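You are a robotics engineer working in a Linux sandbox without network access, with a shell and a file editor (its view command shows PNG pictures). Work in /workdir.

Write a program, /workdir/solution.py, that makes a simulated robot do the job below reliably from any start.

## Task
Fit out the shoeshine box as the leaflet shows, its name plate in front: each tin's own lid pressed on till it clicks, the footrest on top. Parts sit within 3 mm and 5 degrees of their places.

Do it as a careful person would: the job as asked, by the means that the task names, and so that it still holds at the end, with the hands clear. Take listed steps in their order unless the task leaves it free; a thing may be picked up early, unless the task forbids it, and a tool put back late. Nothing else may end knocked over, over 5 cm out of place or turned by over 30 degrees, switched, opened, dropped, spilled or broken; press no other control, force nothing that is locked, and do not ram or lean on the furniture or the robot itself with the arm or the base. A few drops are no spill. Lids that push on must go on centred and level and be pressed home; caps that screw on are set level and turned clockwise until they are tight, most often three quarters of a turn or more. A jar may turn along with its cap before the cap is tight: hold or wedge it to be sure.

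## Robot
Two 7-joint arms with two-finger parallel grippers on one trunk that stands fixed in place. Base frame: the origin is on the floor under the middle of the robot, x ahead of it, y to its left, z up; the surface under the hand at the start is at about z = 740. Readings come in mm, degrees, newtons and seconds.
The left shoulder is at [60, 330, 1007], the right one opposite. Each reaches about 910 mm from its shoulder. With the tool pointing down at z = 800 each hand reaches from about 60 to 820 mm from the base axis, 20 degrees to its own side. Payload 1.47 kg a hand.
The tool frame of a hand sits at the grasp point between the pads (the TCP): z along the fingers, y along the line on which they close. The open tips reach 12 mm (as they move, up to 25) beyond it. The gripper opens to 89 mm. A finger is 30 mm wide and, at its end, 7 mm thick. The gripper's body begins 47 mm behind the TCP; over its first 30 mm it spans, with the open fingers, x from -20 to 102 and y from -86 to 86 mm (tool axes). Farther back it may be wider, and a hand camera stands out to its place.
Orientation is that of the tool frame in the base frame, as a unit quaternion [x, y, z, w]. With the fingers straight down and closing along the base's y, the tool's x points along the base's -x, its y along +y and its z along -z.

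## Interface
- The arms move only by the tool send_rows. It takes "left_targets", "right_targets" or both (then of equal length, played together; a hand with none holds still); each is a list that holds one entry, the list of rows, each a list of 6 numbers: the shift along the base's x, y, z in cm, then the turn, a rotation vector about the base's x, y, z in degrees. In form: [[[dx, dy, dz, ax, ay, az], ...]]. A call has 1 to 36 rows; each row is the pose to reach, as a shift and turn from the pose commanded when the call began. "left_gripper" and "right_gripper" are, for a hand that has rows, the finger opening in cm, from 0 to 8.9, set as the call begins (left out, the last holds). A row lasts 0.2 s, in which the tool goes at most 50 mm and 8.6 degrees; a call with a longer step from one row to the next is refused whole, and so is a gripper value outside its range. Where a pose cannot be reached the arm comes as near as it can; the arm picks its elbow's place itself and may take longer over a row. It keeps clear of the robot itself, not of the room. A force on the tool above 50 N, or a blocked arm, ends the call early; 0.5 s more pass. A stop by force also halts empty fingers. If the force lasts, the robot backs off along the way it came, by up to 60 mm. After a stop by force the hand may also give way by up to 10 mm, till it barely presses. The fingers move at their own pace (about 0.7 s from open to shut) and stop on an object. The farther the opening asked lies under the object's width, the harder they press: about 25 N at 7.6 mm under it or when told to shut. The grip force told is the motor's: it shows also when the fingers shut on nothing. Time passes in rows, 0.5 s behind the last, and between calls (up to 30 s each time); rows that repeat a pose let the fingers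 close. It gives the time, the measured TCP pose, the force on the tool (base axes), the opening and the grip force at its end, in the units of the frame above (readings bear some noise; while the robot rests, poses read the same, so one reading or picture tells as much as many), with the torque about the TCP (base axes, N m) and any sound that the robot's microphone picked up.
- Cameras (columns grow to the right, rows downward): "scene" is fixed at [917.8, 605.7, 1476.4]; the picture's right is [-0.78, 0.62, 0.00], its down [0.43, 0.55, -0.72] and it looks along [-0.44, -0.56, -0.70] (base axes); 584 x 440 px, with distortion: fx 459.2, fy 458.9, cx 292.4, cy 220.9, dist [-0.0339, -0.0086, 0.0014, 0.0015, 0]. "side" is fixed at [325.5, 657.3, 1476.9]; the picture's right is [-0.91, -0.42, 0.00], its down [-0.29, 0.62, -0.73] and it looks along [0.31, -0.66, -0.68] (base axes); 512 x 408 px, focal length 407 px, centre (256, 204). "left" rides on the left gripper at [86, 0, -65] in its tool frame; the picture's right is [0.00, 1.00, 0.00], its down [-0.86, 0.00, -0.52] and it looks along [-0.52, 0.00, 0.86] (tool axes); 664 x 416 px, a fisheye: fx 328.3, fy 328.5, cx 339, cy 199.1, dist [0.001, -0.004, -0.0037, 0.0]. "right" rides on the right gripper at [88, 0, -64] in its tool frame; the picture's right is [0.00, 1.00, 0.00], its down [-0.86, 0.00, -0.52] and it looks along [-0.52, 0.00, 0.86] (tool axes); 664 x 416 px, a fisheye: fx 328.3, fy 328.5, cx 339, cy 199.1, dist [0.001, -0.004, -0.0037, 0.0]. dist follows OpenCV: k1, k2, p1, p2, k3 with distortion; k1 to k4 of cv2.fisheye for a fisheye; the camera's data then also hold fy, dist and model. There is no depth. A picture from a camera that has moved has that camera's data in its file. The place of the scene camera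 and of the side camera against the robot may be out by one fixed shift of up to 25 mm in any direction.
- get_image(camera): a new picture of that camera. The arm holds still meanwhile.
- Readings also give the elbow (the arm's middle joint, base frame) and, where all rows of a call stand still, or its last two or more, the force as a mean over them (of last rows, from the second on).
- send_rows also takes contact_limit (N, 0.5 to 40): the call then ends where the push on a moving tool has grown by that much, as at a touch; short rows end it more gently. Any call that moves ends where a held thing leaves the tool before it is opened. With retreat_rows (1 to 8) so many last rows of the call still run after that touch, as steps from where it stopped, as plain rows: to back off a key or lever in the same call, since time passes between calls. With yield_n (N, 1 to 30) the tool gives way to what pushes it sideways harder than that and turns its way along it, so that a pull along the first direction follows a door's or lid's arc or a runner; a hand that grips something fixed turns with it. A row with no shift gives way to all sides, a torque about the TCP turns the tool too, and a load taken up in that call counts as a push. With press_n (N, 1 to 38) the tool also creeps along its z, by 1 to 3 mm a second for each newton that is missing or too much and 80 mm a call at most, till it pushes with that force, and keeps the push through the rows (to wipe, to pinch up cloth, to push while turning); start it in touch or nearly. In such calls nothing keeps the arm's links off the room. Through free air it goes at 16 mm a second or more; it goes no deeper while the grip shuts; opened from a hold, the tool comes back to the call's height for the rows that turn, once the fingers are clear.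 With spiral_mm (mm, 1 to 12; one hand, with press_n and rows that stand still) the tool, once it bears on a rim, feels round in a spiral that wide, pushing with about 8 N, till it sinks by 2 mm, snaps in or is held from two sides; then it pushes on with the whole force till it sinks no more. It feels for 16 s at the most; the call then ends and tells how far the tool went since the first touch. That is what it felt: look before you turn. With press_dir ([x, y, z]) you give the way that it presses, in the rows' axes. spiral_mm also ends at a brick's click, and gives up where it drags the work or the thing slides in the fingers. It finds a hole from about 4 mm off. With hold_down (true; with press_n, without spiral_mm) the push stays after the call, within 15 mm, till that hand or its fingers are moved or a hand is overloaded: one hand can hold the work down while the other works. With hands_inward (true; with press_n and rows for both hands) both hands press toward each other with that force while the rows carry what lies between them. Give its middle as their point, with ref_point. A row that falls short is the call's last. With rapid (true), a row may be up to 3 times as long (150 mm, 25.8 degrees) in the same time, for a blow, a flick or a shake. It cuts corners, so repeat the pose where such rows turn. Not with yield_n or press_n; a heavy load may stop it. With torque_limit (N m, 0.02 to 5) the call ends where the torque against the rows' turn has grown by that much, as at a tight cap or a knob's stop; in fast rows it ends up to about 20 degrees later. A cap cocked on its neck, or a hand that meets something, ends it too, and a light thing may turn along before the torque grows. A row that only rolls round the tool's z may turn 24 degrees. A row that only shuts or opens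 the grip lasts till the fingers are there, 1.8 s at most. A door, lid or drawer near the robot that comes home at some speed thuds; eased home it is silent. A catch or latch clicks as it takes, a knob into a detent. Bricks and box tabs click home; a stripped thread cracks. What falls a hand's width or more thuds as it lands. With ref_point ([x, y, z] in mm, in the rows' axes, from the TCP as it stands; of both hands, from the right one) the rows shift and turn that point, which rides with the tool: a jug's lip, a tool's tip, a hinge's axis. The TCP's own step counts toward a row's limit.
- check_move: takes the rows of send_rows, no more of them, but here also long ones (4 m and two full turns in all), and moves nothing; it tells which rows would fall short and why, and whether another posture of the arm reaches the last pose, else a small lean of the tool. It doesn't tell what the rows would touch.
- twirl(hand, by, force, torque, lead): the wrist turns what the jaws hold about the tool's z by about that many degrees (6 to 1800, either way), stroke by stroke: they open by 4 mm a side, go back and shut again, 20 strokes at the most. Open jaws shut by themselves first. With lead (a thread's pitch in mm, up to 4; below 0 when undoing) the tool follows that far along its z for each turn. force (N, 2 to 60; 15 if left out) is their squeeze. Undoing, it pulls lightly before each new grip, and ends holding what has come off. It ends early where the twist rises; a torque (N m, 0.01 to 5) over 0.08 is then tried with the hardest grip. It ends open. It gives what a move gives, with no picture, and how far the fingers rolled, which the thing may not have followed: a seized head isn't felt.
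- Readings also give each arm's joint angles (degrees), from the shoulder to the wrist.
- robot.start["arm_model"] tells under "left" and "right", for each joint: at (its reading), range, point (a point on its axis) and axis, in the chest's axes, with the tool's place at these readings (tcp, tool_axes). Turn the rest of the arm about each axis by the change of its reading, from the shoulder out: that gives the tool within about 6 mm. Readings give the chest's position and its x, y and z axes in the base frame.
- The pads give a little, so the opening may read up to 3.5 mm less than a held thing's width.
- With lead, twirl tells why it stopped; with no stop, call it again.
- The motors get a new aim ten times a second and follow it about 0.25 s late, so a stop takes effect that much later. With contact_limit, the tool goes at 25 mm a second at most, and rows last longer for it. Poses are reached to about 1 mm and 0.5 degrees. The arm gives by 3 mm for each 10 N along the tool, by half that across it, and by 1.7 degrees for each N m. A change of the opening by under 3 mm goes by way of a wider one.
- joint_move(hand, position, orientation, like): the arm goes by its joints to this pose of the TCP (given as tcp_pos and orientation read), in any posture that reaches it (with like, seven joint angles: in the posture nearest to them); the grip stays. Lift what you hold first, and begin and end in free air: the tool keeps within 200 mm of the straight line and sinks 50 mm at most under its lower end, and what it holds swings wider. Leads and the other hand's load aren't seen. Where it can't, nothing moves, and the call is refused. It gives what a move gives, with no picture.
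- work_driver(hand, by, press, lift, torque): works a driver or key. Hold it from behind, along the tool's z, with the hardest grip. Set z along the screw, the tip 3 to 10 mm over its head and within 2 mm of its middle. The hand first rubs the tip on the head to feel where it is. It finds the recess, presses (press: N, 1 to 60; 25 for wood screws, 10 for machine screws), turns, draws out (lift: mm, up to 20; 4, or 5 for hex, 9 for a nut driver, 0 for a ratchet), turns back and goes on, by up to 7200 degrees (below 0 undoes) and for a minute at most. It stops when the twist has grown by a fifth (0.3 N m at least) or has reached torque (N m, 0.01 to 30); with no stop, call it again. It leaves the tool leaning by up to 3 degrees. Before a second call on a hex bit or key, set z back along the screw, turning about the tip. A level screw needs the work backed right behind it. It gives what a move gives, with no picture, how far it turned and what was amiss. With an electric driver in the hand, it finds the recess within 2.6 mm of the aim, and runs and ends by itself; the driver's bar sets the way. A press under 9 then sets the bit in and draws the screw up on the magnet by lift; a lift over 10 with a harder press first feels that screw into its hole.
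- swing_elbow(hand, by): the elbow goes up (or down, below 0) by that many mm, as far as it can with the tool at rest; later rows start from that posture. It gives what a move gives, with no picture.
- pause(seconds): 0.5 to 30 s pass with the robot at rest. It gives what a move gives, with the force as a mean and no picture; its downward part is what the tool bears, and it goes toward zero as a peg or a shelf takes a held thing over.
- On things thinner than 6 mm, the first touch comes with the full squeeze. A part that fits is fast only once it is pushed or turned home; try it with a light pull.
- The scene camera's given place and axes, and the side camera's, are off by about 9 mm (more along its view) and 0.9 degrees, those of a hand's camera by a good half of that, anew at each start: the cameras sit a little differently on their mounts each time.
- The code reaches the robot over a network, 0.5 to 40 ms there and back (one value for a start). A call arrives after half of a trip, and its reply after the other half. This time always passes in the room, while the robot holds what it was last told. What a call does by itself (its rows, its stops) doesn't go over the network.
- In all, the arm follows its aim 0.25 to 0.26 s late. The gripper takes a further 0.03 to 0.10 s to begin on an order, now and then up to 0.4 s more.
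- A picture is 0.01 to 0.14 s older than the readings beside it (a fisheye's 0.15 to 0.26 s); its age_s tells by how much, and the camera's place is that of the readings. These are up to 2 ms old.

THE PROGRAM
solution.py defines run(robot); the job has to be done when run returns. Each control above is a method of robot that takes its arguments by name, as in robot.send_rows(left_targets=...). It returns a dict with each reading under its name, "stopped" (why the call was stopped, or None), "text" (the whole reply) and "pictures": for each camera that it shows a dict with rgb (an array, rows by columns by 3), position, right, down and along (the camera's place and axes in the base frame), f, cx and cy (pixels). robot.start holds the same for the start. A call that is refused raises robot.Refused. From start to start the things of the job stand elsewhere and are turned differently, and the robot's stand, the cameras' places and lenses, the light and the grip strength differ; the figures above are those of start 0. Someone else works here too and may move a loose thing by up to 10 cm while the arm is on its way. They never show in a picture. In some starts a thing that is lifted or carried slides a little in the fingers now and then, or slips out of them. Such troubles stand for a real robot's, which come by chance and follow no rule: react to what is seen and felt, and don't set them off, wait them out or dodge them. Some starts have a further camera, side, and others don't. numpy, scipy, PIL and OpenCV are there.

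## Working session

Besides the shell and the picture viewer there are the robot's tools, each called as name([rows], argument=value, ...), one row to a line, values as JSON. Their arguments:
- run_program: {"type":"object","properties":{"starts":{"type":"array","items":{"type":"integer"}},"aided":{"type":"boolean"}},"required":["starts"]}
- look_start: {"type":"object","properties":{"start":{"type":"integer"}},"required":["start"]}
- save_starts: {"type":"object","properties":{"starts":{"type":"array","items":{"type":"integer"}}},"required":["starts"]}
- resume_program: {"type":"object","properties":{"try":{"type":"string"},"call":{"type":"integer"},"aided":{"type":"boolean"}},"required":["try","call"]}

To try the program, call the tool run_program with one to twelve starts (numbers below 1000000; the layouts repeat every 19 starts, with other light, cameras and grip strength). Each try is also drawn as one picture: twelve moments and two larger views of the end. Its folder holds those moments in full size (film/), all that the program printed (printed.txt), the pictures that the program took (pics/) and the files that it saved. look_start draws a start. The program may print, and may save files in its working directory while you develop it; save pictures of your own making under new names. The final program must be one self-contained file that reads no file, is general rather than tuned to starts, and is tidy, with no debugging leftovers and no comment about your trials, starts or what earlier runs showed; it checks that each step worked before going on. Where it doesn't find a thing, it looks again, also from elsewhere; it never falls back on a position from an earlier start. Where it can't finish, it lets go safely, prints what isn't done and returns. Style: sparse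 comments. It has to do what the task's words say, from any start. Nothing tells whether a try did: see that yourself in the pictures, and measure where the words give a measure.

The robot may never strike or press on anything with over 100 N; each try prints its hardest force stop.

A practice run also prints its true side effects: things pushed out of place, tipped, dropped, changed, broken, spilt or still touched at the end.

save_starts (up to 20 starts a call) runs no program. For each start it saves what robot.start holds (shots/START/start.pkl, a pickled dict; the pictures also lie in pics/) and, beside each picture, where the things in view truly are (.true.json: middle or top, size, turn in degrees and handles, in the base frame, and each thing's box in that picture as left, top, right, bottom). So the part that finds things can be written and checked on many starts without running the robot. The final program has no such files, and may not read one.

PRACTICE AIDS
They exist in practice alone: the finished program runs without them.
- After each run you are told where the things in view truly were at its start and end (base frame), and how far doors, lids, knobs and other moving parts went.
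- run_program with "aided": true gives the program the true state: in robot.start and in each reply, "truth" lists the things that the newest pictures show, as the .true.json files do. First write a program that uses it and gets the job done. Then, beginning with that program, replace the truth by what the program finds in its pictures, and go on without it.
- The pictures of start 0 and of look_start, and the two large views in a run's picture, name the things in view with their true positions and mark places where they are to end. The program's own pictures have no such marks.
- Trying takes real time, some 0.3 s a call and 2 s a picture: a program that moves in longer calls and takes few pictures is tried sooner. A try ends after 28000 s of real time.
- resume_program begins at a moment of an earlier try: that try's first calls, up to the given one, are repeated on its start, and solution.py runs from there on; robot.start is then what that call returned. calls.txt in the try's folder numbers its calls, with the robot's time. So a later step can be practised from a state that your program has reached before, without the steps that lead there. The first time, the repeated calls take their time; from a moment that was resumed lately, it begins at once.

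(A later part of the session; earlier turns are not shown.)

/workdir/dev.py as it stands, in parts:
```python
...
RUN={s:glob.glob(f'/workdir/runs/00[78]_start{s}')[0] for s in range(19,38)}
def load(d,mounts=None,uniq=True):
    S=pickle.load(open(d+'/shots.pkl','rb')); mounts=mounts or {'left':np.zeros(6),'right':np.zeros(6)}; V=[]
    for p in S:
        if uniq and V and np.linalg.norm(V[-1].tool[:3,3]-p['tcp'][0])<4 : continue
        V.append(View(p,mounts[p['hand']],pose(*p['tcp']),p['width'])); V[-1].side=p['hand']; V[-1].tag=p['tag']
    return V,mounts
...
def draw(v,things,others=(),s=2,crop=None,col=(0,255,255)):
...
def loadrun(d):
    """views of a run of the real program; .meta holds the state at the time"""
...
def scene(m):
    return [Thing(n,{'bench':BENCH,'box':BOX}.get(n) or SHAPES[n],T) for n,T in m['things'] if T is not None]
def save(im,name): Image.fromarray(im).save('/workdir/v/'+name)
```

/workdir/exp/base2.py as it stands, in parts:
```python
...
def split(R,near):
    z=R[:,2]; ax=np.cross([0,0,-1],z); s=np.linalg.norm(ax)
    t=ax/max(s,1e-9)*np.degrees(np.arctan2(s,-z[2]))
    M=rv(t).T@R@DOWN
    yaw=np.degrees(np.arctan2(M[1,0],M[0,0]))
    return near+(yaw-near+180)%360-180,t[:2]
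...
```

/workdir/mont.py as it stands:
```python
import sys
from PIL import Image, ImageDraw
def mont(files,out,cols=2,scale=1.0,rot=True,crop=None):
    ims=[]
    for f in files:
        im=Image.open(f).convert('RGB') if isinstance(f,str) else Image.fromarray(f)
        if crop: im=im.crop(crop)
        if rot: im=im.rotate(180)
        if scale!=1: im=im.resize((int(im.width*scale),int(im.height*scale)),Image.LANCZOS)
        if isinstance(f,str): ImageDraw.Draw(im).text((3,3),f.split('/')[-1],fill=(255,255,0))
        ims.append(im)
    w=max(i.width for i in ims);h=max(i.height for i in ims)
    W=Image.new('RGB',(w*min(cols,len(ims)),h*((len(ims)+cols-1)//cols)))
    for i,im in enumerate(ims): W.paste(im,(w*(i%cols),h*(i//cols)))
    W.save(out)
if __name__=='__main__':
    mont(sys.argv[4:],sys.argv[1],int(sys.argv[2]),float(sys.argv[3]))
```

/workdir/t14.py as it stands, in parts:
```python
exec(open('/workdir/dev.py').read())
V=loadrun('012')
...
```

```bash
cd /workdir; cat runs/013_start64/log.txt | cut -c1-200
```

```text
calibrate 0.70 [616.6 -66.9 749. ] err [ 0.6  0.1 -0. ] tilt 0.0/0 yaw 0.0 [array([ 1.8,  4.9,  9.7, -0.3, -0.1, -0.2]), array([-0.2, -3.3, -7.4, -0.3,  0.2, -0.2])]
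  found long divider 1.64 [752. -67. 769.] err [ 0.7  0.4 -0. ] tilt 0.0/0 yaw -0.0
  found short divider 1.41 [732. 269. 769.] err [ 1.   0.6 -0. ] tilt 0.0/0 yaw -0.1
  found short divider 1.34 [ 732. -402.  769.] err [ 0.6  0.  -0. ] tilt 0.0/0 yaw 0.1
  found black tin 1.79 [507. 357. 759.] err [0.5 0.3 0.2] tilt 0.0/0
  found tan tin 1.86 [502. 236. 759.] err [0.8 0.1 0.1] tilt 0.0/0
  found oxblood tin 1.87 [518. 167. 759.] err [0.5 0.1 0.1] tilt 0.0/0
  found black lid 1.80 [ 502. -370.  754.] err [ 0.8  0.  -0. ] tilt 0.0/0
  found tan lid 1.81 [ 502. -288.  754.] err [ 0.6  0.  -0. ] tilt 0.0/0
  found oxblood lid 1.82 [ 501. -452.  754.] err [ 0.4  0.2 -0. ] tilt 0.0/0
  found brush 1.61 [340. -77. 760.] err [ 0.3  0.4 -0.5] tilt 0.0/0 yaw 0.3
  found dauber 1.17 [813. 259. 784.] err [1.1 0.4 0.8] tilt 0.0/0
  found bottle 1.67 [311. 305. 786.] err [ 0.6 -0.1  0. ] tilt 0.0/0
  found post 2.00 [ 425. -320.  752.] err [ 0.4 -0.7  0.1] tilt 93.1/93
  found post 1.93 [419. 150. 753.] err [ 1.2  0.3 -0.2] tilt 85.7/86
  found footrest 2.05 [471. -67. 757.] err [ 0.5  0.1 -0.1] tilt 0.0/0 yaw -0.0
== long divider aside=False pic 22 call 55 t 300
 confirm True belief 1.56 support 0.77 err [ 0.4  0.4 -0. ] tilt 0.0/0 yaw 0.0 pic 23
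   check_move 'every row is in reach'
 plan right cost 0.6 w 6 gap 7.0 at [ 0.  71.  51.3] tilt 12>12 wrist [ 18.  66. -84.] [149.  44. -88.] goal
  gripped 6.2 hover support 0.88 J [ -6.  68.  41.  50. -28.  68. -67.] call 67
  hold prior err [-0.2  0.1  0.3] tilt 0.1/1 yaw -0.3 pic 25
  hold prior err [ 0.6 -0.1 -0.2] tilt 0.1/0 yaw 0.2 pic 26
  box 0.58 moved [0.2 0.7] err [0.8 0.8 0. ] tilt 0.0/0 yaw 0.4
  lowered True [ 0.5 -0.3 -0.8] calls 3 J [-26.  44.  49. 101. -27.  46. -58.]
  box 0.68 moved [ 0.7 -1.2] err [ 0.5 -0.4 -0. ] tilt 0.0/0 yaw 0.3
 seat True support 0.83 0.83 off [0.6 0. ] err [ 1.  -0.2 -0. ] tilt 0.0/0 yaw 0.3 pic 28
== short divider aside=False pic 29 call 89 t 361
 confirm True belief 1.47 support 0.80 err [ 0.5  0.6 -0. ] tilt 0.0/0 yaw -0.0 pic 30
 plan right cost 0.1 w 6 gap 7.0 at [ 0.  48.  48.7] tilt 0>0 wrist [42. 62. 80.] [79. 55. 19.] goal
  gripped 6.0 hover support 0.86 J [-15.  54.   9.  64.  -8.  62.  84.] call 101
  hold prior err [ 0.3  0.4 -0.2] tilt 0.2/0 yaw 0.0 pic 32
  hold prior err [-0.5  0.5 -0.2] tilt 0.3/0 yaw 0.2 pic 33
  box 0.63 moved [-0.7  0.2] err [-0.2 -0.2 -0. ] tilt 0.0/0 yaw 0.3
  lowered True [ 0.  -0.2  0. ] calls 1 J [  0.  48.  28.  80. -24.  59.  33.]
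  box 0.69 moved [ 0.6 -0. ] err [ 0.4 -0.3 -0. ] tilt 0.0/0 yaw 0.3
 seat True support 0.77 0.80 off [0.2 0.2] err [ 0.7 -0.4 -0. ] tilt 0.0/0 yaw 0.1 pic 35
== short divider aside=False pic 36 call 120 t 407
 confirm True belief 1.50 support 0.79 err [ 0.5 -1.  -0. ] tilt 0.0/0 yaw -0.1 pic 37
 plan left cost 0.6 w 6 gap 7.0 at [ 0.  30.  48.7] tilt 0>0 wrist [46. 61. 82.] [ 38.  63. -31.] goal
  gripped 6.0 hover support 0.87 J [ -1.  53.  14.  66. -13.  62. -76.] call 134
  hold prior err [ 0.  -1.4  0.5] tilt 0.1/0 yaw -0.2 pic 39
  hold prior err [ 0.9 -0.4  1.7] tilt 0.2/3 yaw 0.3 pic 40
  box 0.72 moved [-0.8 -0.6] err [-0.4 -0.9 -0.1] tilt 0.0/0 yaw 0.2
  lowered True [0.9 0.4 4.3] calls 1 J [30. 54.  2. 62. -1. 64. 32.]
  box 0.68 moved [ 0.6 -0.2] err [ 0.2 -1.1 -0. ] tilt 0.0/0 yaw 0.3
 seat False support 0.41 0.83 off [0.9 0.2] err [1.7 0.2 0.1] tilt 0.2/0 yaw 0.4 pic 42
 confirm True belief 1.31 support 0.58 err [ 2.1 -0.1  3.2] tilt 0.4/0 yaw 0.3 pic 42
 plan right cost 0.6 w 6 gap 7.0 at [ 0.  48.  48.7] tilt 0>0 wrist [129.  48.  30.] [129.  48.  31.] goal
  gripped 6.1 hover support 0.83 J [ 12.  37.  22.  96. -16.  51.  40.] call 162
  hold prior err [1.6 0.4 2.7] tilt 0.5/0 yaw -0.3 pic 44
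  hold prior err [1.7 0.3 2.6] tilt 0.1/0 yaw 0.2 pic 45
  box 0.73 moved [-0.3 -0.4] err [-0.1 -0.5 -0. ] tilt 0.0/0 yaw 0.4
  lowered True [ 0.3 -0.3  2.9] calls 1 J [ 12.  37.  23.  96. -18.  51.  41.]
  box 0.71 moved [ 0.1 -0. ] err [ 1.  -0.6 -0. ] tilt 0.0/0 yaw -0.4
 seat True support 0.80 0.81 off [0.3 0.1] err [ 1.3  0.2 -0. ] tilt 0.0/0 yaw -0.4 pic 47
== black tin aside=False pic 48 call 182 t 493
 confirm True belief 1.56 support 0.65 err [-0.1  0.2  0.1] tilt 0.0/0 pic 49
 plan left cost 1.5 w 48 gap 7.0 at [ 0.   0.  28.9] tilt 0>0 wrist [277.  38.  -6.] [125.  47.  -2.] goal
  gripped 47.2 hover support 0.79 J [ -3.  15.  -0. 133.   0.  32.   6.] call 196
  hold prior err [0.6 0.1 0. ] tilt 0.1/0 | fit 0.73 err [1.  0.1 1.6] tilt 0.1/0 taken pic 51
  hold prior err [ 0.6 -0.3  1.7] tilt 0.4/0 | fit 0.82 err [ 0.7 -0.3  1.5] tilt 0.8/0  pic 52
  box 0.70 moved [-1.8  1.3] err [-0.8  0.8 -0. ] tilt 0.0/0 yaw -0.8
  lowered True [-0.  -0.5  1.8] calls 1 J [ 20.  38.  13.  96. -11.  48.   8.]
  box 0.60 moved [ 1.6 -0.4] err [ 0.9  0.4 -0. ] tilt 0.0/0 yaw -0.5
 seat True support 0.68 0.76 off [1.5 0. ] err [0.7 0.3 0.1] tilt 0.0/0 pic 54
== tan tin aside=False pic 55 call 210 t 543
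 confirm True belief 1.72 support 0.70 err [ 0.9 -0.8  0.1] tilt 0.0/0 pic 56
 plan left cost 1.9 w 48 gap 7.0 at [ 0.   0.  28.9] tilt 0>0 wrist [272.  38.  14.] [74. 54.  7.] goal
  gripped 47.7 hover support 0.56 J [ -4.  16.  16. 132.  -9.  32.  -7.] call 221
  hold prior err [ 0.7 -0.9 -0.3] tilt 0.2/0 | fit 0.83 err [-0.  -0.5  1.1] tilt 0.3/0 taken pic 58
  hold prior err [ 0.4 -0.2  1.9] tilt 0.5/0 | fit 0.69 err [ 0.1 -0.2  1.2] tilt 0.3/0  pic 59
  box 0.65 moved [-0.4 -1.7] err [ 0.5 -1.3 -0. ] tilt 0.0/0 yaw -0.6
  lowered True [-0.1 -0.2  1.2] calls 1 J [ 26.  49.  16.  77. -14.  57.  46.]
  box 0.68 moved [0.3 0.1] err [ 0.8 -0.3  0. ] tilt 0.0/0 yaw -0.3
 seat True support 0.72 0.76 off [0.9 0. ] err [0.7 0.3 0.1] tilt 0.0/0 pic 61
== oxblood tin aside=False pic 62 call 238 t 594
 confirm True belief 1.63 support 0.69 err [ 0.3 -0.6  0.1] tilt 0.0/0 pic 63
 plan right cost 2.3 w 48 gap 7.0 at [ 0.   0.  28.9] tilt 0>0 wrist [50. 58.  4.] [182.  40.  18.] goal
  gripped 47.8 hover support 0.57 J [ 31.  56.  26.  68. -25.  61.  16.] call 254
  hold prior err [-0.7 -0.3 -0.3] tilt 0.3/0 | fit 0.85 err [0.7 1.  0.8] tilt 0.2/0 taken pic 65
  hold prior err [ 1.8 -0.5  0.8] tilt 0.3/0 | fit 0.89 err [ 1.6 -0.5  0.5] tilt 0.3/0  pic 66
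  box 0.73 moved [0.8 0.6] err [1.6 0.3 0. ] tilt 0.0/0 yaw -0.6
  lowered True [0.3 0.3 1. ] calls 1 J [  1.  29.  18. 112. -13.  42.  27.]
  box 0.71 moved [-0.8 -0.3] err [ 0.8  0.  -0. ] tilt 0.0/0 yaw -0.3
 seat True support 0.70 0.72 off [0.6 0. ] err [ 0.5 -0.2  0.2] tilt 0.0/0 pic 68
== black lid aside=False pic 69 call 268 t 645
 confirm True belief 2.00 support 0.78 err [ 0.5  0.2 -0. ] tilt 0.0/0 pic 70
 plan right cost 3.0 w 51.4 gap 7.0 at [ 0.   0.  24.4] tilt 0>0 wrist [281.  38.   4.] [104.  51.  34.] goal
  gripped 51.5 hover support 0.79 J [-27.  16.  21. 134. -11.  31.  12.] call 279
  hold prior err [ 0.4 -0.2 -0.7] tilt 0.2/0 | fit 0.77 err [-0.3 -0.1  0.3] tilt 1.1/0  pic 72
  hold prior err [ 0.6  0.2 -0.7] tilt 0.3/1 | fit 0.74 err [0.5 0.2 0.4] tilt 2.1/1 taken pic 73
  box 0.73 moved [-0.1  0.1] err [ 0.6  0.2 -0. ] tilt 0.0/0 yaw -0.3
   ! 287 right [571.7  21.5 791.6] J [ 12.  46.  30.  85. -26.  58.  18.] ['heard: snap']
  pushed True [ 0.2  0.3 -0.6]
  box 0.70 moved [ 0.4 -0.4] err [ 1.  -0.2 -0. ] tilt 0.0/0 yaw -0.2
 seat True support 0.73 0.69 off [1.8 0. ] err [-0.2  0.4 -0.1] tilt 0.0/0 pic 75
== tan lid aside=False pic 76 call 294 t 685
 confirm True belief 1.94 support 0.80 err [ 0.3  0.2 -0. ] tilt 0.0/0 pic 77
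 plan right cost 2.6 w 51.4 gap 7.0 at [ 0.   0.  24.4] tilt 0>0 wrist [281.  38.  -3.] [148.  45. -19.] goal
  gripped 52.1 hover support 0.81 J [-35.  20.  39. 134. -23.  33.  14.] call 305
  hold prior err [-0.7  0.5 -1.2] tilt 0.2/0 | fit 0.75 err [-0.2  0.6 -0.5] tilt 0.8/0  pic 79
  hold prior err [-0.2 -0.1 -0.8] tilt 0.3/0 | fit 0.76 err [-0.1  0.  -0.8] tilt 0.9/0  pic 80
  box 0.79 moved [ 0.2 -0.7] err [ 1.2 -0.9 -0. ] tilt 0.0/0 yaw -0.4
   ! 315 right [575.7 -70.7 790.7] J [ -9.  42.  43. 101. -36.  51.   4.] ['heard: snap']
  pushed True [ 1.5  0.5 -3.3]
  box 0.68 moved [-0.4  0.7] err [ 0.9 -0.2 -0. ] tilt 0.0/0 yaw -0.3
 seat True support 0.77 0.77 off [1.7 0. ] err [ 0.5  0.2 -0. ] tilt 0.0/0 pic 82
== oxblood lid aside=False pic 83 call 322 t 722
 confirm True belief 1.94 support 0.78 err [ 0.4  0.3 -0. ] tilt 0.0/0 pic 84
 plan right cost 1.2 w 51.4 gap 7.0 at [ 0.   0.  24.4] tilt 0>0 wrist [267.  38.   6.] [181.  41.  18.] goal
  gripped 52.4 hover support 0.81 J [-32.  18.  16. 131.  -9.  32.  12.] call 333
  hold prior err [ 0.3  0.4 -0.5] tilt 0.3/0 | fit 0.78 err [-0.   0.5 -0.7] tilt 0.1/0  pic 86
  hold prior err [-0.  -0.1 -0.5] tilt 0.2/0 | fit 0.81 err [-0.1 -0.1 -0.2] tilt 0.8/0  pic 87
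  box 0.80 moved [ 0.1 -0.1] err [ 0.9 -0.3 -0. ] tilt 0.0/0 yaw -0.4
   ! 347 right [ 576.  -159.1  795.1] J [ -6.  30.  26. 110. -18.  44.  30.] ['heard: snap']
  pushed True [1.2 0.3 0.4]
  box 0.71 moved [-0.7  0.2] err [ 0.3 -0.1 -0. ] tilt 0.0/0 yaw -0.2
 seat True support 0.74 0.76 off [1.4 0. ] err [ 0.5 -0.2  0. ] tilt 0.0/0 pic 89
== brush aside=False pic 90 call 354 t 764
 confirm True belief 1.39 support 0.67 err [ 0.6  0.5 -0.5] tilt 0.0/0 yaw 0.0 pic 91
 plan right cost 0.7 w 34 gap 7.0 at [ 0.   0.  48.4] tilt 0>0 wrist [345.  38.  63.] [ 98.  52. -75.] goal
  gripped 33.9 hover support 0.66 J [-52. -32.  98. 144.  50.  43.  27.] call 365
  hold prior err [ 0.8 -0.3 -0. ] tilt 0.2/0 yaw -0.1 | fit 0.59 err [ 1.3 -0.5  0.4] tilt 0.3/0 yaw -0.1  pic 93
  hold prior err [-0.1  0.3 -0.6] tilt 0.2/0 yaw -0.0 | fit 0.54 err [-0.1  3.5  0. ] tilt 2.7/0 yaw -0.0 taken pic 94
  box 0.52 moved [-0.7  1.1] err [-0.4  1.  -0. ] tilt 0.0/0 yaw -0.2
  lowered True [-0.3 -0.3  1.6] calls 1 J [-132.  -50.  137.   85.   34.   60.  -93.]
  box 0.67 moved [ 1.2 -1.2] err [ 0.8 -0.3 -0. ] tilt 0.0/0 yaw -0.3
 seat False support 0.76 0.78 off [2.5 0.1] err [ 0.2 -0.2 -0.5] tilt 0.0/0 yaw -0.2 pic 96
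 confirm True belief 1.41 support 0.76 err [ 0.2 -0.2 -0.5] tilt 0.0/0 yaw -0.2 pic 96
 plan right cost 1.2 w 34 gap 4.0 at [ 0.   0.  48.4] tilt 0>0 wrist [ 99.  52. -75.] [ 98.  52. -75.] goal
  gripped 33.8 hover support 0.60 J [-133.  -49.  137.   86.   36.   60.  -95.] call 387
  hold prior err [ 0.4 -0.1 -0.6] tilt 0.2/0 yaw -0.4 | fit 0.59 err [ 0.4  0.1 -0.1] tilt 2.3/0 yaw -0.4 taken pic 98
  hold prior err [ 0.1 -0.   0.5] tilt 0.2/2 yaw -0.4 | fit 0.61 err [ 0.1 -0.   0.9] tilt 0.2/2 yaw -0.4  pic 99
  box 0.72 moved [-0.2  0.5] err [ 0.6  0.2 -0. ] tilt 0.0/0 yaw -0.4
  lowered True [-0.1  0.5  1.8] calls 1 J [-134.  -48.  138.   86.   38.   59.  -97.]
  box 0.69 moved [-0.  -0.7] err [ 0.6 -0.4 -0.1] tilt 0.0/0 yaw -0.3
 seat True support 0.74 0.76 off [1.4 0. ] err [-0.  -0.5 -0.5] tilt 0.0/0 yaw -0.4 pic 101
== dauber aside=False pic 102 call 407 t 834
 confirm True belief 1.08 support 0.54 err [-0.   0.6  0.7] tilt 0.0/0 pic 103
 plan left cost 0.3 w 26 gap 7.0 at [-1.1  0.  75.9] tilt 15>15 wrist [29. 51.  2.] [100.  42.  44.] goal
  gripped 25.6 hover support 0.50 J [ 4. 58.  2. 56. -1. 51. -1.] call 420
  hold prior err [-0.5  0.5  0.3] tilt 0.3/1 | fit 0.60 err [-0.4  0.5  0.9] tilt 0.3/1  pic 105
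  hold prior err [-0.5  0.6 -0.2] tilt 0.3/1 | fit 0.78 err [-0.5  0.7  0.1] tilt 1.0/1  pic 106
  box 0.73 moved [-0.7  0.5] err [-0.1  0.1 -0.1] tilt 0.0/0 yaw -0.4
  lowered True [ 0.6 -0.8  0.1] calls 1 J [ 11.  41.  18.  87.  -5.  41. -32.]
  box 0.61 moved [ 0.7 -1. ] err [ 0.6 -0.9 -0. ] tilt 0.0/0 yaw -0.4
 seat True support 0.54 0.69 off [0.9 0. ] err [ 0.2 -1.3  0.7] tilt 0.0/0 pic 108
== bottle aside=False pic 109 call 434 t 877
 confirm True belief 1.26 support 0.64 err [ 0.9 -0.9 -0. ] tilt 0.0/0 pic 110
 plan left cost 1.1 w 26 gap 7.0 at [  1.1   0.  102.9] tilt 15>15 wrist [390.  53.   4.] [  32.   62. -114.] goal
  gripped 26.4 hover support 0.63 J [ 41. -23. -36. 156. -16.  60.   8.] call 445
  hold prior err [ 1.4 -1.3 -0.3] tilt 0.4/0 | fit 0.77 err [ 0.8 -1.2  0.8] tilt 0.6/0 taken pic 112
  hold prior err [-0.   0.3  0.6] tilt 0.5/1 | fit 0.59 err [-0.  -1.6  0.2] tilt 0.4/1 taken pic 113
  box 0.71 moved [0.5 0.6] err [ 1.  -0.3 -0. ] tilt 0.0/0 yaw -0.5
  lowered True [ 0.9 -0.   0.5] calls 1 J [ 43.  55. -25.  58.  36.  66. 106.]
  box 0.71 moved [-0.3 -0.4] err [ 0.7 -0.7 -0. ] tilt 0.0/0 yaw -0.4
 seat True support 0.62 0.68 off [1.9 0. ] err [-0.1 -0.7 -0. ] tilt 0.0/0 pic 115
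== post aside=False pic 116 call 463 t 927
 confirm True belief 1.98 support 0.68 err [-0.2 -0.2  0.1] tilt 93.1/93 pic 117
 plan right cost 3.0 w 40 gap 7.0 at [ 0.  23.7 74. ] tilt 34>60 wrist [411.  45. 135.] [147.  74.  39.] goal
  gripped 39.8 hover support 0.80 J [  3.   3.   8. 154. -76.  33. 153.] call 475
  hold prior err [-0.5  0.3  0.1] tilt 93.1/93 | fit 0.78 err [-0.3  0.2 -1.2] tilt 93.5/93  pic 119
  hold prior err [-0.3 -0.   0.5] tilt 0.4/1 yaw 0.6 | fit 0.84 err [-0.3  0.   0.4] tilt 0.3/1 yaw 0.6  pic 120
  box 0.40 moved [-2.6 -0.2] err [-1.9 -0.9 -0.1] tilt 0.0/0 yaw 0.4
  lowered True [-0.1  0.5  0.1] calls 1 J [-9. 40. -2. 96. 62. 78. 43.]
  box 0.69 moved [2.8 0.7] err [ 0.8 -0.1 -0.1] tilt 0.0/0 yaw -0.3
 seat True support 0.56 0.57 off [0.7 2.6] err [ 0.1 -0.1  0. ] tilt 0.0/0 yaw 2.3 pic 122
== post aside=False pic 123 call 494 t 971
 confirm True belief 1.72 support 0.51 err [ 0.8 -0.6 -0.2] tilt 85.8/86 pic 124
 plan right cost 3.4 w 40 gap 7.0 at [  0.   23.  121.3] tilt 41>45 wrist [  98.   66. -137.] [125.  50.  68.] goal
  gripped 40.3 hover support 0.72 J [  16.   51.   27.   86.   22.   60. -123.] call 510
  hold prior err [ 0.6 -1.7  0.8] tilt 85.9/86 | fit 0.38 err [ 0.2 -1.3  0. ] tilt 85.4/86 taken pic 126
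  hold prior err [0.7 0.3 1. ] tilt 0.3/0 yaw -0.1 | fit 0.57 err [ 0.8 -1.1 -0. ] tilt 0.9/0 yaw -0.1 taken pic 127
  box 0.74 moved [ 1.6 -1.3] err [ 2.4 -1.5 -0.1] tilt 0.0/0 yaw 0.3
  lowered True [ 0.5 -0.4  0.1] calls 3 J [26. 36. -2. 91. 61. 51. 73.]
  box 0.63 moved [-1.7  0.5] err [ 0.8 -1.  -0.1] tilt 0.0/0 yaw -0.5
 seat True support 0.50 0.57 off [0.9 0.5] err [ 0.7 -0.8 -0.1] tilt 0.0/0 yaw -0.0 pic 129
== footrest aside=False pic 130 call 531 t 1037
 confirm True belief 2.02 support 0.81 err [ 0.4  0.5 -0. ] tilt 0.0/0 yaw 0.1 pic 131
 plan right cost 2.8 w 42 gap 2.0 at [ 0.   0.  25.7] tilt 0>0 wrist [237.  38. -58.] [ 88.  64. -65.] goal
  gripped 41.9 hover support 0.80 J [ 12.  23.  21. 124. -14.  35. -48.] call 545
  hold prior err [ 0.1 -0.6 -0. ] tilt 0.3/0 yaw -0.0 pic 133
  hold prior err [-0.6 -0.3  0.3] tilt 0.1/0 yaw -0.5 pic 134
  box 0.70 moved [-0.3  1.1] err [ 0.4  0.1 -0.1] tilt 0.0/0 yaw -0.4
  lowered True [ 0.4  0.  -0.2] calls 1 J [ 10.  32.  20.  83. -12.  67. -58.]
  box 0.69 moved [ 0.3 -0.5] err [ 0.7 -0.4 -0.1] tilt 0.0/0 yaw -0.4
 seat True support 0.80 0.82 off [0.7 0.1] err [ 0.8  0.4 -0.1] tilt 0.0/0 yaw -0.4 pic 136
end t 1091 cpu 201 calls 567 pics 137
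```

```bash
cd /workdir; grep -v "hold prior\|  box \|found" runs/013_start57/log.txt | cut -c1-170 | sed -n 1,200p | awk '/== black tin/{s=1} /== brush/{s=0} !s' | head -60
```

```text
calibrate 0.72 [616.  -67.3 749. ] err [-0.  -0.3 -0. ] tilt 0.0/0 yaw 0.0 [array([ 1.2,  3. ,  5.7, -0.2,  0.1, -0.1]), array([-1.9, -1.8,  6.8, -0.4,  0.3,  0.2])]
== long divider aside=False pic 22 call 55 t 295
 confirm True belief 1.55 support 0.76 err [ 0.1 -0.5 -0. ] tilt 0.0/0 yaw -0.0 pic 23
   check_move 'every row is in reach'
 plan right cost 0.5 w 6 gap 7.0 at [ 0.  71.  51.3] tilt 12>12 wrist [ 19.  66. -84.] [150.  44. -88.] goal
  gripped 5.8 hover support 0.88 J [ -6.  68.  41.  50. -28.  68. -68.] call 67
  lowered True [ 0.6  0.3 -0. ] calls 3 J [-26.  44.  49. 101. -28.  47. -58.]
 seat True support 0.78 0.81 off [0.7 0.2] err [ 0.1 -0.7 -0. ] tilt 0.0/0 yaw 0.2 pic 28
== short divider aside=False pic 29 call 89 t 355
 confirm True belief 1.26 support 0.65 err [-0.2  0.9 -0. ] tilt 0.0/0 yaw 0.1 pic 30
 plan right cost 0.1 w 6 gap 7.0 at [ 0.  48.  48.7] tilt 0>0 wrist [42. 61. 80.] [81. 55. 20.] goal
  gripped 6.0 hover support 0.85 J [-15.  54.   8.  65.  -7.  62.  83.] call 101
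  lowered True [-0.2  0.2  0.2] calls 1 J [  0.  47.  27.  80. -24.  58.  33.]
 seat True support 0.81 0.82 off [0.5 0. ] err [-0.7 -0.6 -0. ] tilt 0.0/0 yaw 0.0 pic 35
== short divider aside=False pic 36 call 121 t 398
 confirm True belief 1.28 support 0.60 err [-0.7 -0.2 -0. ] tilt 0.0/0 yaw -0.1 pic 37
 plan left cost 0.6 w 6 gap 7.0 at [ 0.  30.  48.7] tilt 0>0 wrist [47. 60. 82.] [ 39.  63. -31.] goal
  gripped 6.1 hover support 0.91 J [ -1.  53.  15.  67. -13.  61. -76.] call 135
  lowered True [ 0.2 -0.1  0. ] calls 1 J [30. 53.  2. 64. -2. 63. 32.]
 seat True support 0.72 0.83 off [0.5 0.2] err [ 0.2  0.  -0. ] tilt 0.0/0 yaw -0.0 pic 42
== brush aside=False pic 85 call 314 t 707
 confirm False belief 0.94 support 0.47 err [ 0.2 -0.9 -0.5] tilt 0.0/0 yaw -0.2 pic 86
 LOST brush last fit 0.47 pic 86 call 319
 confirm False belief 0.94 support 0.47 err [-0.8 -0.1 -0.5] tilt 0.0/0 yaw 0.7 pic 91
 LOST brush last fit 0.47 pic 91 call 331
 confirm False belief 0.97 support 0.50 err [-0.7 -0.  -0.5] tilt 0.0/0 yaw 0.3 pic 96
 LOST brush last fit 0.50 pic 96 call 343
 confirm False belief 0.99 support 0.52 err [-0.4 -0.1 -0.5] tilt 0.0/0 yaw 0.1 pic 101
 LOST brush last fit 0.52 pic 101 call 355
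 confirm False belief 0.99 support 0.52 err [-1.  -0.2 -0.5] tilt 0.0/0 yaw -0.3 pic 106
 LOST brush last fit 0.52 pic 106 call 367
 confirm False belief 0.98 support 0.51 err [-0.8 -0.4 -0.5] tilt 0.0/0 yaw 0.2 pic 111
 LOST brush last fit 0.51 pic 111 call 379
 confirm False belief 0.98 support 0.51 err [-0.5 -0.2 -0.5] tilt 0.0/0 yaw -0.1 pic 116
 LOST brush last fit 0.50 pic 116 call 391
 confirm False belief 0.94 support 0.49 err [-0.8 -0.1 -0.5] tilt 0.0/0 yaw 0.6 pic 121
 LOST brush last fit 0.48 pic 121 call 403
 confirm False belief 0.96 support 0.50 err [-0.1 -0.  -0.5] tilt 0.0/0 yaw 0.3 pic 126
 LOST brush last fit 0.50 pic 126 call 415
 confirm False belief 0.95 support 0.48 err [-0.8 -0.  -0.5] tilt 0.0/0 yaw 0.7 pic 131
 LOST brush last fit 0.48 pic 131 call 427
 confirm False belief 0.97 support 0.51 err [-0.7 -0.4 -0.5] tilt 0.0/0 yaw -0.9 pic 136
 LOST brush last fit 0.51 pic 136 call 439
 confirm False belief 0.97 support 0.51 err [-0.8 -0.3 -0.5] tilt 0.0/0 yaw 0.5 pic 141
 LOST brush last fit 0.51 pic 141 call 451
end t 1013 cpu 221 calls 460 pics 145
```

View /workdir/runs/013_start57/film.png

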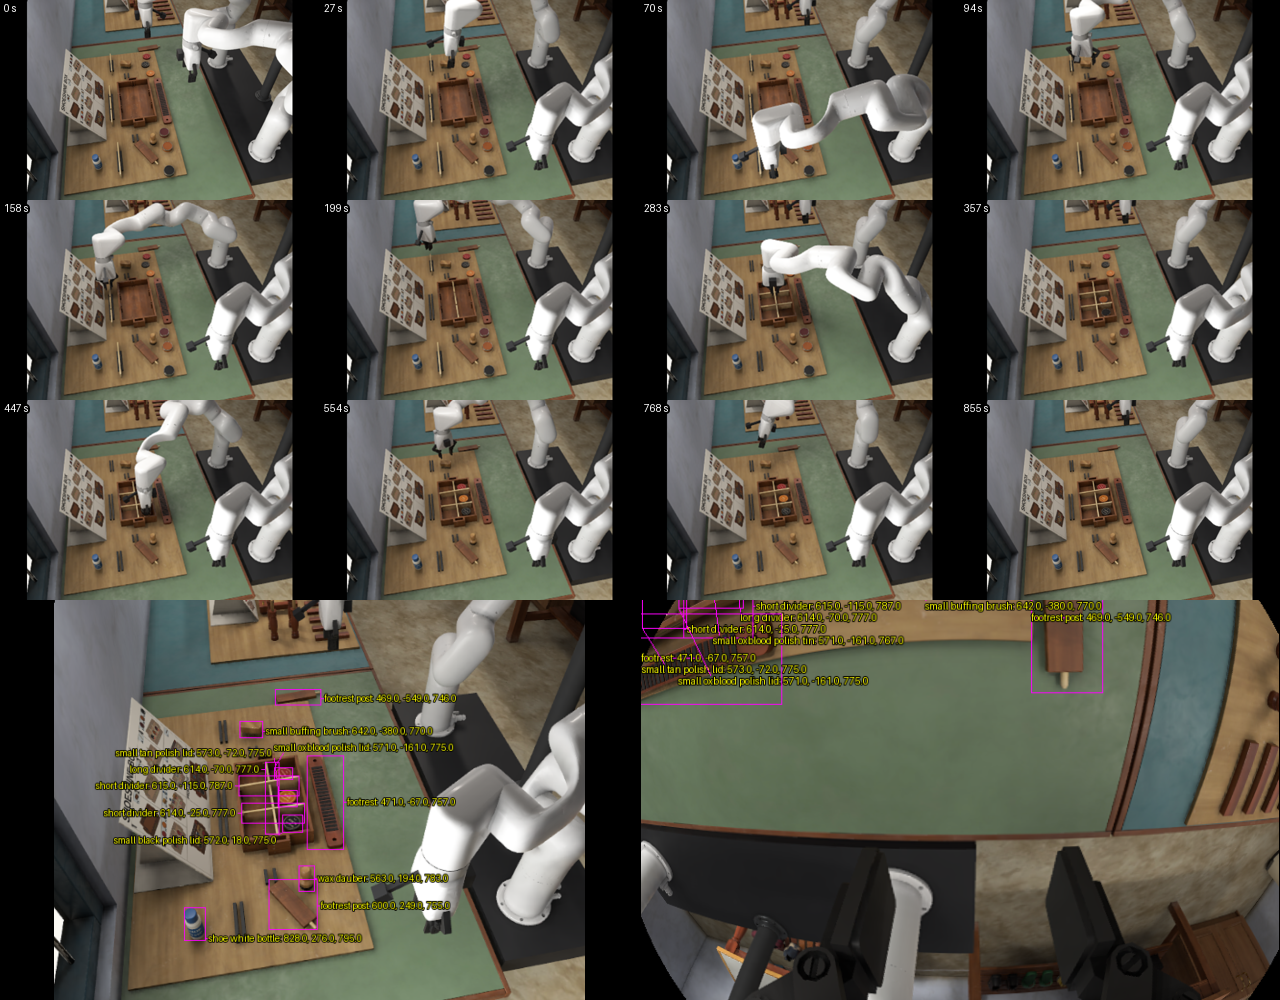

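```bash
cd /workdir; cat > hist.py <<'EOF'
"""hist.py RUN [name...] : when the true places changed"""
import pickle,glob,sys,numpy as np
M=pickle.load(open(glob.glob(f'/workdir/runs/{sys.argv[1]}*')[0]+'/meta.pkl','rb')); last={}
for k,m in enumerate(M):
    seen={}
    for t in m['truth']:
        if t['centre'][1]<-760 or t['centre'][1]>760 or (sys.argv[2:] and not any(n in t['name'] for n in sys.argv[2:])): continue
        key=(tuple(t['centre']),t['yaw'],t['tilt'])
        if key not in last.setdefault(t['name'],set()):
            last[t['name']].add(key)
            if k>21: print(k,'call',m['call'],t['name'],*key,'held',m['held'])
EOF
python3 hist.py 013_start57 divider box; awk '/== black tin/{s=1} /== brush/{s=0} s' runs/013_start57/log.txt | grep -v "hold prior\|  box " | cut -c1-150
```

```text
24 call 65 shine box work board (711.0, -67.0, 750.0) -90.0 0 held None
25 call 69 long divider (751.0, -66.0, 785.0) -90.0 0 held long divider
26 call 72 long divider (615.0, -65.0, 830.0) -90.0 1 held long divider
27 call 86 long divider (616.0, -66.0, 777.0) -90.0 0 held None
32 call 103 short divider (731.0, -402.0, 785.0) -90.0 0 held short divider
33 call 106 short divider (617.0, -112.0, 831.0) 0.0 0 held short divider
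34 call 118 long divider (616.0, -67.0, 777.0) -90.0 0 held None
34 call 118 short divider (617.0, -112.0, 777.0) 0.0 0 held None
39 call 137 short divider (731.0, 268.0, 785.0) -90.0 1 held short divider
40 call 140 short divider (616.0, -22.0, 831.0) 0.0 0 held short divider
41 call 146 short divider (615.0, -22.0, 777.0) 0.0 0 held None
69 call 256 long divider (616.0, -68.0, 777.0) -90.0 0 held None
69 call 256 short divider (616.0, -22.0, 777.0) 0.0 0 held None
69 call 256 short divider (617.0, -113.0, 777.0) 0.0 0 held None
69 call 256 shoeshine box (616.0, -68.0, 774.0) -90.0 0 held None
83 call 311 long divider (614.0, -70.0, 777.0) -90.0 0 held None
83 call 311 short divider (614.0, -25.0, 777.0) 0.0 0 held None
83 call 311 short divider (615.0, -115.0, 787.0) 0.0 4 held None
83 call 311 shoeshine box (615.0, -70.0, 774.0) -90.0 0 held None
== black tin aside=False pic 43 call 149 t 439
 confirm True belief 1.76 support 0.78 err [-0.3  0.1  0.1] tilt 0.0/0 pic 44
 plan left cost 1.5 w 48 gap 7.0 at [ 0.   0.  28.9] tilt 0>0 wrist [266.  38.   7.] [127.  47.  14.] goal
  gripped 47.7 hover support 0.78 J [ -7.  17.   3. 131.  -2.  33.  -6.] call 160
  lowered True [-0.2 -0.4 -0.1] calls 1 J [ 17.  38.  16.  96. -13.  48.  -6.]
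 seat True support 0.78 0.79 off [0.9 0. ] err [0.1 0.4 0.1] tilt 0.0/0 pic 49
== tan tin aside=False pic 50 call 174 t 477
 confirm True belief 1.88 support 0.77 err [-0.3  0.3  0.1] tilt 0.0/0 pic 51
 plan left cost 1.9 w 48 gap 7.0 at [ 0.   0.  28.9] tilt 0>0 wrist [274.  38.   0.] [75. 54.  7.] goal
  gripped 47.5 hover support 0.79 J [ 14.  15.  -2. 133.   1.  32.  -2.] call 185
  lowered True [ 0.3 -0.6  0.1] calls 1 J [31. 47.  9. 79. -8. 54. -3.]
 seat True support 0.69 0.72 off [1.1 0. ] err [-0.5  0.4  0.1] tilt 0.0/0 pic 56
== oxblood tin aside=False pic 57 call 202 t 524
 confirm True belief 1.86 support 0.80 err [-0.3  0.1  0.1] tilt 0.0/0 pic 58
 plan right cost 2.2 w 48 gap 7.0 at [ 0.   0.  28.9] tilt 0>0 wrist [70. 54. -2.] [182.  40.  18.] goal
  gripped 47.6 hover support 0.83 J [ 30.  52.  27.  76. -25.  58.  11.] call 218
  lowered True [0.4 0.2 0.9] calls 1 J [  3.  29.  17. 110. -13.  42.  27.]
 seat True support 0.73 0.75 off [0.4 0. ] err [ 0.1 -0.   0.1] tilt 0.0/0 pic 63
== black lid aside=False pic 64 call 233 t 579
 confirm True belief 2.05 support 0.81 err [-0.1 -0.4 -0. ] tilt 0.0/0 pic 65
 plan right cost 3.0 w 51.4 gap 7.0 at [ 0.   0.  24.4] tilt 0>0 wrist [262.  38.  -5.] [102.  51. -10.] goal
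  gripped 51.2 hover support 0.83 J [-23.  18.  17. 130. -10.  32.   2.] call 244
   ! 252 right [571.8  22.1 793.9] J [ 16.  43.  23.  88. -20.  53.  46.] ['heard: snap']
  pushed True [ 0.6  0.2 -0.1]
 seat True support 0.77 0.78 off [1.1 0. ] err [ 0.3 -0.6 -0.1] tilt 0.0/0 pic 70
== tan lid aside=False pic 71 call 259 t 627
 confirm True belief 2.05 support 0.83 err [ 0.2 -0.4 -0. ] tilt 0.0/0 pic 72
 plan right cost 2.6 w 51.4 gap 7.0 at [ 0.   0.  24.4] tilt 0>0 wrist [281.  38.   3.] [147.  45. -18.] goal
  gripped 52.2 hover support 0.81 J [-31.  18.  35. 134. -20.  32.  18.] call 270
   ! 280 right [573.4 -69.9 793.6] J [ -8.  41.  41. 101. -33.  51.   3.] ['heard: snap']
  pushed True [ 0.6 -0.2 -0.9]
 seat True support 0.79 0.79 off [0.4 0. ] err [-0.2 -0.7 -0. ] tilt 0.1/0 pic 77
== oxblood lid aside=False pic 78 call 287 t 670
 confirm True belief 1.97 support 0.80 err [-0.  -0.4 -0. ] tilt 0.0/0 pic 79
 plan right cost 1.2 w 51.4 gap 7.0 at [ 0.   0.  24.4] tilt 0>0 wrist [267.  38.   7.] [182.  41.  18.] goal
  gripped 52.6 hover support 0.82 J [-29.  18.  13. 131.  -7.  32.  12.] call 298
   ! 307 right [ 573.1 -158.1  793.6] J [ -4.  29.  24. 111. -17.  43.  30.] ['heard: snap']
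  pushed True [-0.1 -0.3 -0.8]
 seat True support 0.81 0.83 off [1. 0.] err [ 0.2 -0.4  0. ] tilt 0.0/0 pic 84
```

```bash
cd /workdir; grep -v "found" runs/013_start60/log.txt | cut -c1-160 | grep -B7 -A1 "fingers met" | grep -v "hold\|box" | head -60;  awk '/== post/{s=1} s' runs/013_start60/log.txt | cut -c1-170 | head -50
```

```text
 seat True support 0.74 0.78 off [0.2 0. ] err [ 0.4  0.2 -0. ] tilt 0.0/0 yaw -0.0 pic 28
== short divider aside=False pic 29 call 83 t 344
 confirm False belief 0.65 support 0.27 err [-210.9 -318.4    1.6] tilt 11.3/0 yaw -0.0 pic 30
 LOST short divider last fit 0.13 pic 30 call 88
  MISSING short divider
 confirm True belief 1.35 support 0.72 err [-0.1  0.7 -0. ] tilt 0.0/0 yaw 0.1 pic 53
 plan right cost 0.1 w 6 gap 7.0 at [ 0.  48.  48.7] tilt 0>0 wrist [42. 61. 80.] [81. 55. 20.] goal
 TROUBLE the fingers met something beside the short divider call 149 pic 54
 confirm True belief 1.38 support 0.74 err [-0.   0.5 -0. ] tilt 0.0/0 yaw 0.2 pic 56
--
  lowered True [ 0.6 -0.6 -0.1] calls 1 J [31. 47. 10. 79. -9. 54. -2.]
 seat True support 0.75 0.76 off [0.4 0. ] err [-0.4  0.   0.2] tilt 0.0/0 pic 82
== oxblood tin aside=False pic 83 call 271 t 648
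 confirm True belief 1.77 support 0.70 err [0.2 1.  0.1] tilt 0.0/0 pic 84
 plan right cost 2.2 w 48 gap 7.0 at [ 0.   0.  28.9] tilt 0>0 wrist [69. 55.  6.] [183.  40.  19.] goal
 TROUBLE the fingers met something beside the oxblood tin call 287 pic 85
 confirm True belief 1.78 support 0.70 err [0.2 0.9 0.1] tilt 0.0/0 pic 87
--
  lowered True [ 0.1 -0.4 -0.1] calls 1 J [ 41.  54. -20.  59.  32.  64. 107.]
 seat False support 0.56 0.59 off [2. 0.] err [-1.2  0.6 -0. ] tilt 0.0/0 pic 165
 confirm True belief 1.17 support 0.57 err [-1.2  0.7 -0. ] tilt 0.0/0 pic 165
 plan right cost 0.2 w 26 gap 7.0 at [ -1.1   0.  102.9] tilt 15>15 wrist [122.  40. -26.] [122.  40. -30.] goal
 TROUBLE the fingers met something beside the bottle call 590 pic 166
 seat False support 0.65 0.68 off [2.9 0. ] err [-0.7  0.2 -0. ] tilt 0.0/0 pic 168
 confirm True belief 1.35 support 0.66 err [-0.8  0.3 -0. ] tilt 0.0/0 pic 168
 plan right cost 0.3 w 26 gap 7.0 at [ 0.   0.  99.9] tilt 0>0 wrist [62. 63.  2.] [64. 62. -7.] goal
 TROUBLE the fingers met something beside the bottle call 601 pic 169
--
 seat False support 0.27 0.30 off [0.7 0.2] err [ 1.3  9.7 17.8] tilt 0.1/33 pic 189
 confirm False belief 0.37 support 0.22 err [ 1.3  9.7 17.8] tilt 0.1/33 pic 189
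 LOST post last fit 0.18 pic 189 call 685
  MISSING post
  MISSING post
 confirm True belief 1.09 support 0.42 err [-0.3  0.6  0.2] tilt 32.7/33 pic 226
 plan right cost 0.7 w 40 gap 7.0 at [  0.   -1.3 142. ] tilt 18>15 wrist [120.  62. -60.] [149.  55. -96.] goal
 TROUBLE the fingers met something beside the post call 779 pic 227
 confirm True belief 1.09 support 0.44 err [0.1 0.6 0.4] tilt 32.6/33 pic 229
== post aside=False pic 177 call 626 t 1224
 confirm True belief 2.01 support 0.67 err [ 0.7 -0.   0.2] tilt 86.4/86 pic 178
 plan right cost 2.6 w 40 gap 7.0 at [  0.   23.  121.3] tilt 41>45 wrist [175.  80.   3.] [ 159.   65. -130.] goal
  gripped 39.7 hover support 0.59 J [-40.  36.  31. 110. -10.  81.  16.] call 637
  hold prior err [ 0.8 -0.2  0.3] tilt 86.2/86 | fit 0.70 err [ 0.9 -0.2 -0.2] tilt 85.3/86 taken pic 180
  hold prior err [-0.   1.   0.3] tilt 0.2/1 yaw -0.8 | fit 0.67 err [-0.   1.2 -0.3] tilt 0.7/1 yaw -0.8  pic 181
  box 0.66 moved [ 0.5 -0.6] err [ 0.8 -0.6 -0.1] tilt 0.0/0 yaw 0.3
  lowered False [-0.   0.7 42.4] calls 12 J [-61.  49.  70. 103.  -1.  56. -89.]
  hold prior err [0.3 1.5 0.3] tilt 0.3/2 yaw -0.7 | fit 0.65 err [ 0.2  8.8 -1.7] tilt 7.2/2 yaw -0.7 taken pic 183
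 TROUBLE the post does not go into its place call 662 pic 183
  hold prior err [ 0.2  8.8 -1.7] tilt 7.2/2 yaw -0.7 | fit 0.65 err [ 0.2  8.8 -1.7] tilt 7.2/2 yaw -0.7  pic 184
  hold prior err [-0.1  8.6 -3.2] tilt 0.3/9 yaw 0.1 | fit 0.57 err [-0.2 14.9 -8.9] tilt 2.4/9 yaw 0.1 taken pic 185
  box 0.61 moved [-0.   0.9] err [ 0.7  0.4 -0. ] tilt 0.0/0 yaw 0.1
  hold prior err [ 0.1 14.6 -9.5] tilt 0.2/12 | fit 0.47 err [  0.   20.5 -12.5] tilt 1.9/12 taken pic 186
  box 0.65 moved [-0.2 -0.9] err [ 0.5 -0.5 -0. ] tilt 0.0/0 yaw 0.3
  hold prior err [  0.1  19.7 -13.4] tilt 0.4/14 | fit 0.60 err [  0.1  25.6 -18.3] tilt 2.2/14 taken pic 187
  box 0.66 moved [0.3 0. ] err [ 0.8 -0.5 -0. ] tilt 0.0/0 yaw 0.2
  lowered True [ 0.6  0.2 -3.5] calls 1 J [-55.  42.  64. 104.  -8.  54. -84.]
  box 0.68 moved [0.2 1. ] err [ 1.   0.5 -0. ] tilt 0.0/0 yaw 0.2
 seat False support 0.27 0.30 off [0.7 0.2] err [ 1.3  9.7 17.8] tilt 0.1/33 pic 189
 confirm False belief 0.37 support 0.22 err [ 1.3  9.7 17.8] tilt 0.1/33 pic 189
 LOST post last fit 0.18 pic 189 call 685
  MISSING post
  MISSING post
  found post 1.13 [ 616. -225.  817.] err [-0.3  0.7  0.8] tilt 32.6/33
 confirm True belief 1.09 support 0.42 err [-0.3  0.6  0.2] tilt 32.7/33 pic 226
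 plan right cost 0.7 w 40 gap 7.0 at [  0.   -1.3 142. ] tilt 18>15 wrist [120.  62. -60.] [149.  55. -96.] goal
 TROUBLE the fingers met something beside the post call 779 pic 227
 confirm True belief 1.09 support 0.44 err [0.1 0.6 0.4] tilt 32.6/33 pic 229
 plan right cost 0.8 w 12 gap 7.0 at [  0.    0.  139.9] tilt 33>0 wrist [101.  72.  39.] [138.  56.  11.] goal
  gripped 12.2 hover support 0.74 J [ 25.  35.  -0.  86. -30.  76.  37.] call 790
  hold prior err [ 0.3  0.6 -0.3] tilt 32.6/33 | fit 0.56 err [-2.   1.1  0.5] tilt 32.7/33 taken pic 231
  hold prior err [-2.4 -0.1  1.3] tilt 0.3/3 yaw 0.3 | fit 0.55 err [-3.5 -0.1  2. ] tilt 1.2/3 yaw 0.3 taken pic 232
  box 0.75 moved [-0.4  0.3] err [ 0.6  0.8 -0. ] tilt 0.0/0 yaw 0.4
  lowered False [ 0.2 -0.7 42.4] calls 12 J [  8.  17.   4. 102.  -2.  58.  12.]
  hold prior err [-4.1  0.4  2. ] tilt 0.5/4 yaw 0.3 | fit 0.68 err [-3.4  0.4  2.2] tilt 0.4/4 yaw 0.3  pic 234
 TROUBLE the post does not go into its place call 820 pic 234
  hold prior err [-3.1  0.4  2. ] tilt 0.5/4 yaw 0.3 | fit 0.67 err [-3.1  0.4  1.9] tilt 0.5/4 yaw 0.3  pic 235
  hold prior err [-3.5  0.4  1.2] tilt 0.2/5 yaw 0.3 | fit 0.68 err [-2.5  0.4  2.1] tilt 0.9/5 yaw 0.3 taken pic 236
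  box 0.76 moved [-0.1 -0.4] err [-0.5  0.3 -0. ] tilt 0.0/0 yaw 0.3
  lowered False [-0.1  0.4 43. ] calls 12 J [  8.  17.   4. 101.  -2.  59.  13.]
  hold prior err [-2.1  0.2  1.6] tilt 0.3/3 yaw 0.5 | fit 0.64 err [-0.3  0.2  1.4] tilt 2.2/3 yaw 0.5 taken pic 238
 TROUBLE the post does not go into its place call 846 pic 238
  hold prior err [-0.3  0.2  1.4] tilt 2.2/3 yaw 0.5 | fit 0.70 err [-1.4  0.2  0.7] tilt 2.0/3 yaw 0.5  pic 239
  hold prior err [-0.2  0.4  1.8] tilt 0.2/1 yaw 0.3 | fit 0.63 err [-2.2  0.4  1.5] tilt 2.0/1 yaw 0.3 taken pic 240
  box 0.71 moved [0.4 0.1] err [-0.2  0.5 -0.1] tilt 0.0/0 yaw 0.4
  lowered False [ 0.4  0.2 42.1] calls 12 J [  8.  17.   4. 100.  -2.  59.  13.]
  hold prior err [-2.7 -0.4  0.8] tilt 0.3/3 yaw -0.3 | fit 0.70 err [-3.6 -0.4  1.3] tilt 0.7/3 yaw -0.3 taken pic 242
 TROUBLE the post does not go into its place call 871 pic 242
  hold prior err [-3.6 -0.4  1.3] tilt 0.7/3 yaw -0.3 | fit 0.69 err [-3.8 -0.4  1.2] tilt 0.9/3 yaw -0.3  pic 243
```

```bash
cd /workdir; cat > show.py <<'EOF'
"""show.py RUN k1 k2 ... [-n name] : pictures of a run with the believed things drawn"""
exec(open('/workdir/dev.py').read())
a=sys.argv[1:]; names=None; cols=2; sc=1
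if '-n' in a: i=a.index('-n'); names=a[i+1].split(','); a=a[:i]+a[i+2:]
if '-s' in a: i=a.index('-s'); sc=float(a[i+1]); a=a[:i]+a[i+2:]; cols=int(2/sc)
V=loadrun(a[0]); ims=[]
for k in map(int,a[1:]):
    v=V[k]; S=scene(v.meta)
    im=draw(v,[t for t in S if t.name!='bench' and (names is None or any(n in t.name for n in names))],S,1)
    cv2.putText(im,str(k),(5,20),0,0.7,(255,255,255),2); ims.append(cv2.resize(im,None,fx=sc,fy=sc,interpolation=cv2.INTER_AREA if sc<1 else cv2.INTER_CUBIC))
while len(ims)%cols: ims.append(ims[0]*0)
save(np.concatenate([np.concatenate(ims[i:i+cols],1) for i in range(0,len(ims),cols)],0),'a.png')
EOF
OMP_NUM_THREADS=1 python3 show.py 013_start60 180 181 182 183 231 232 -n post
```

```text
(no output)
```

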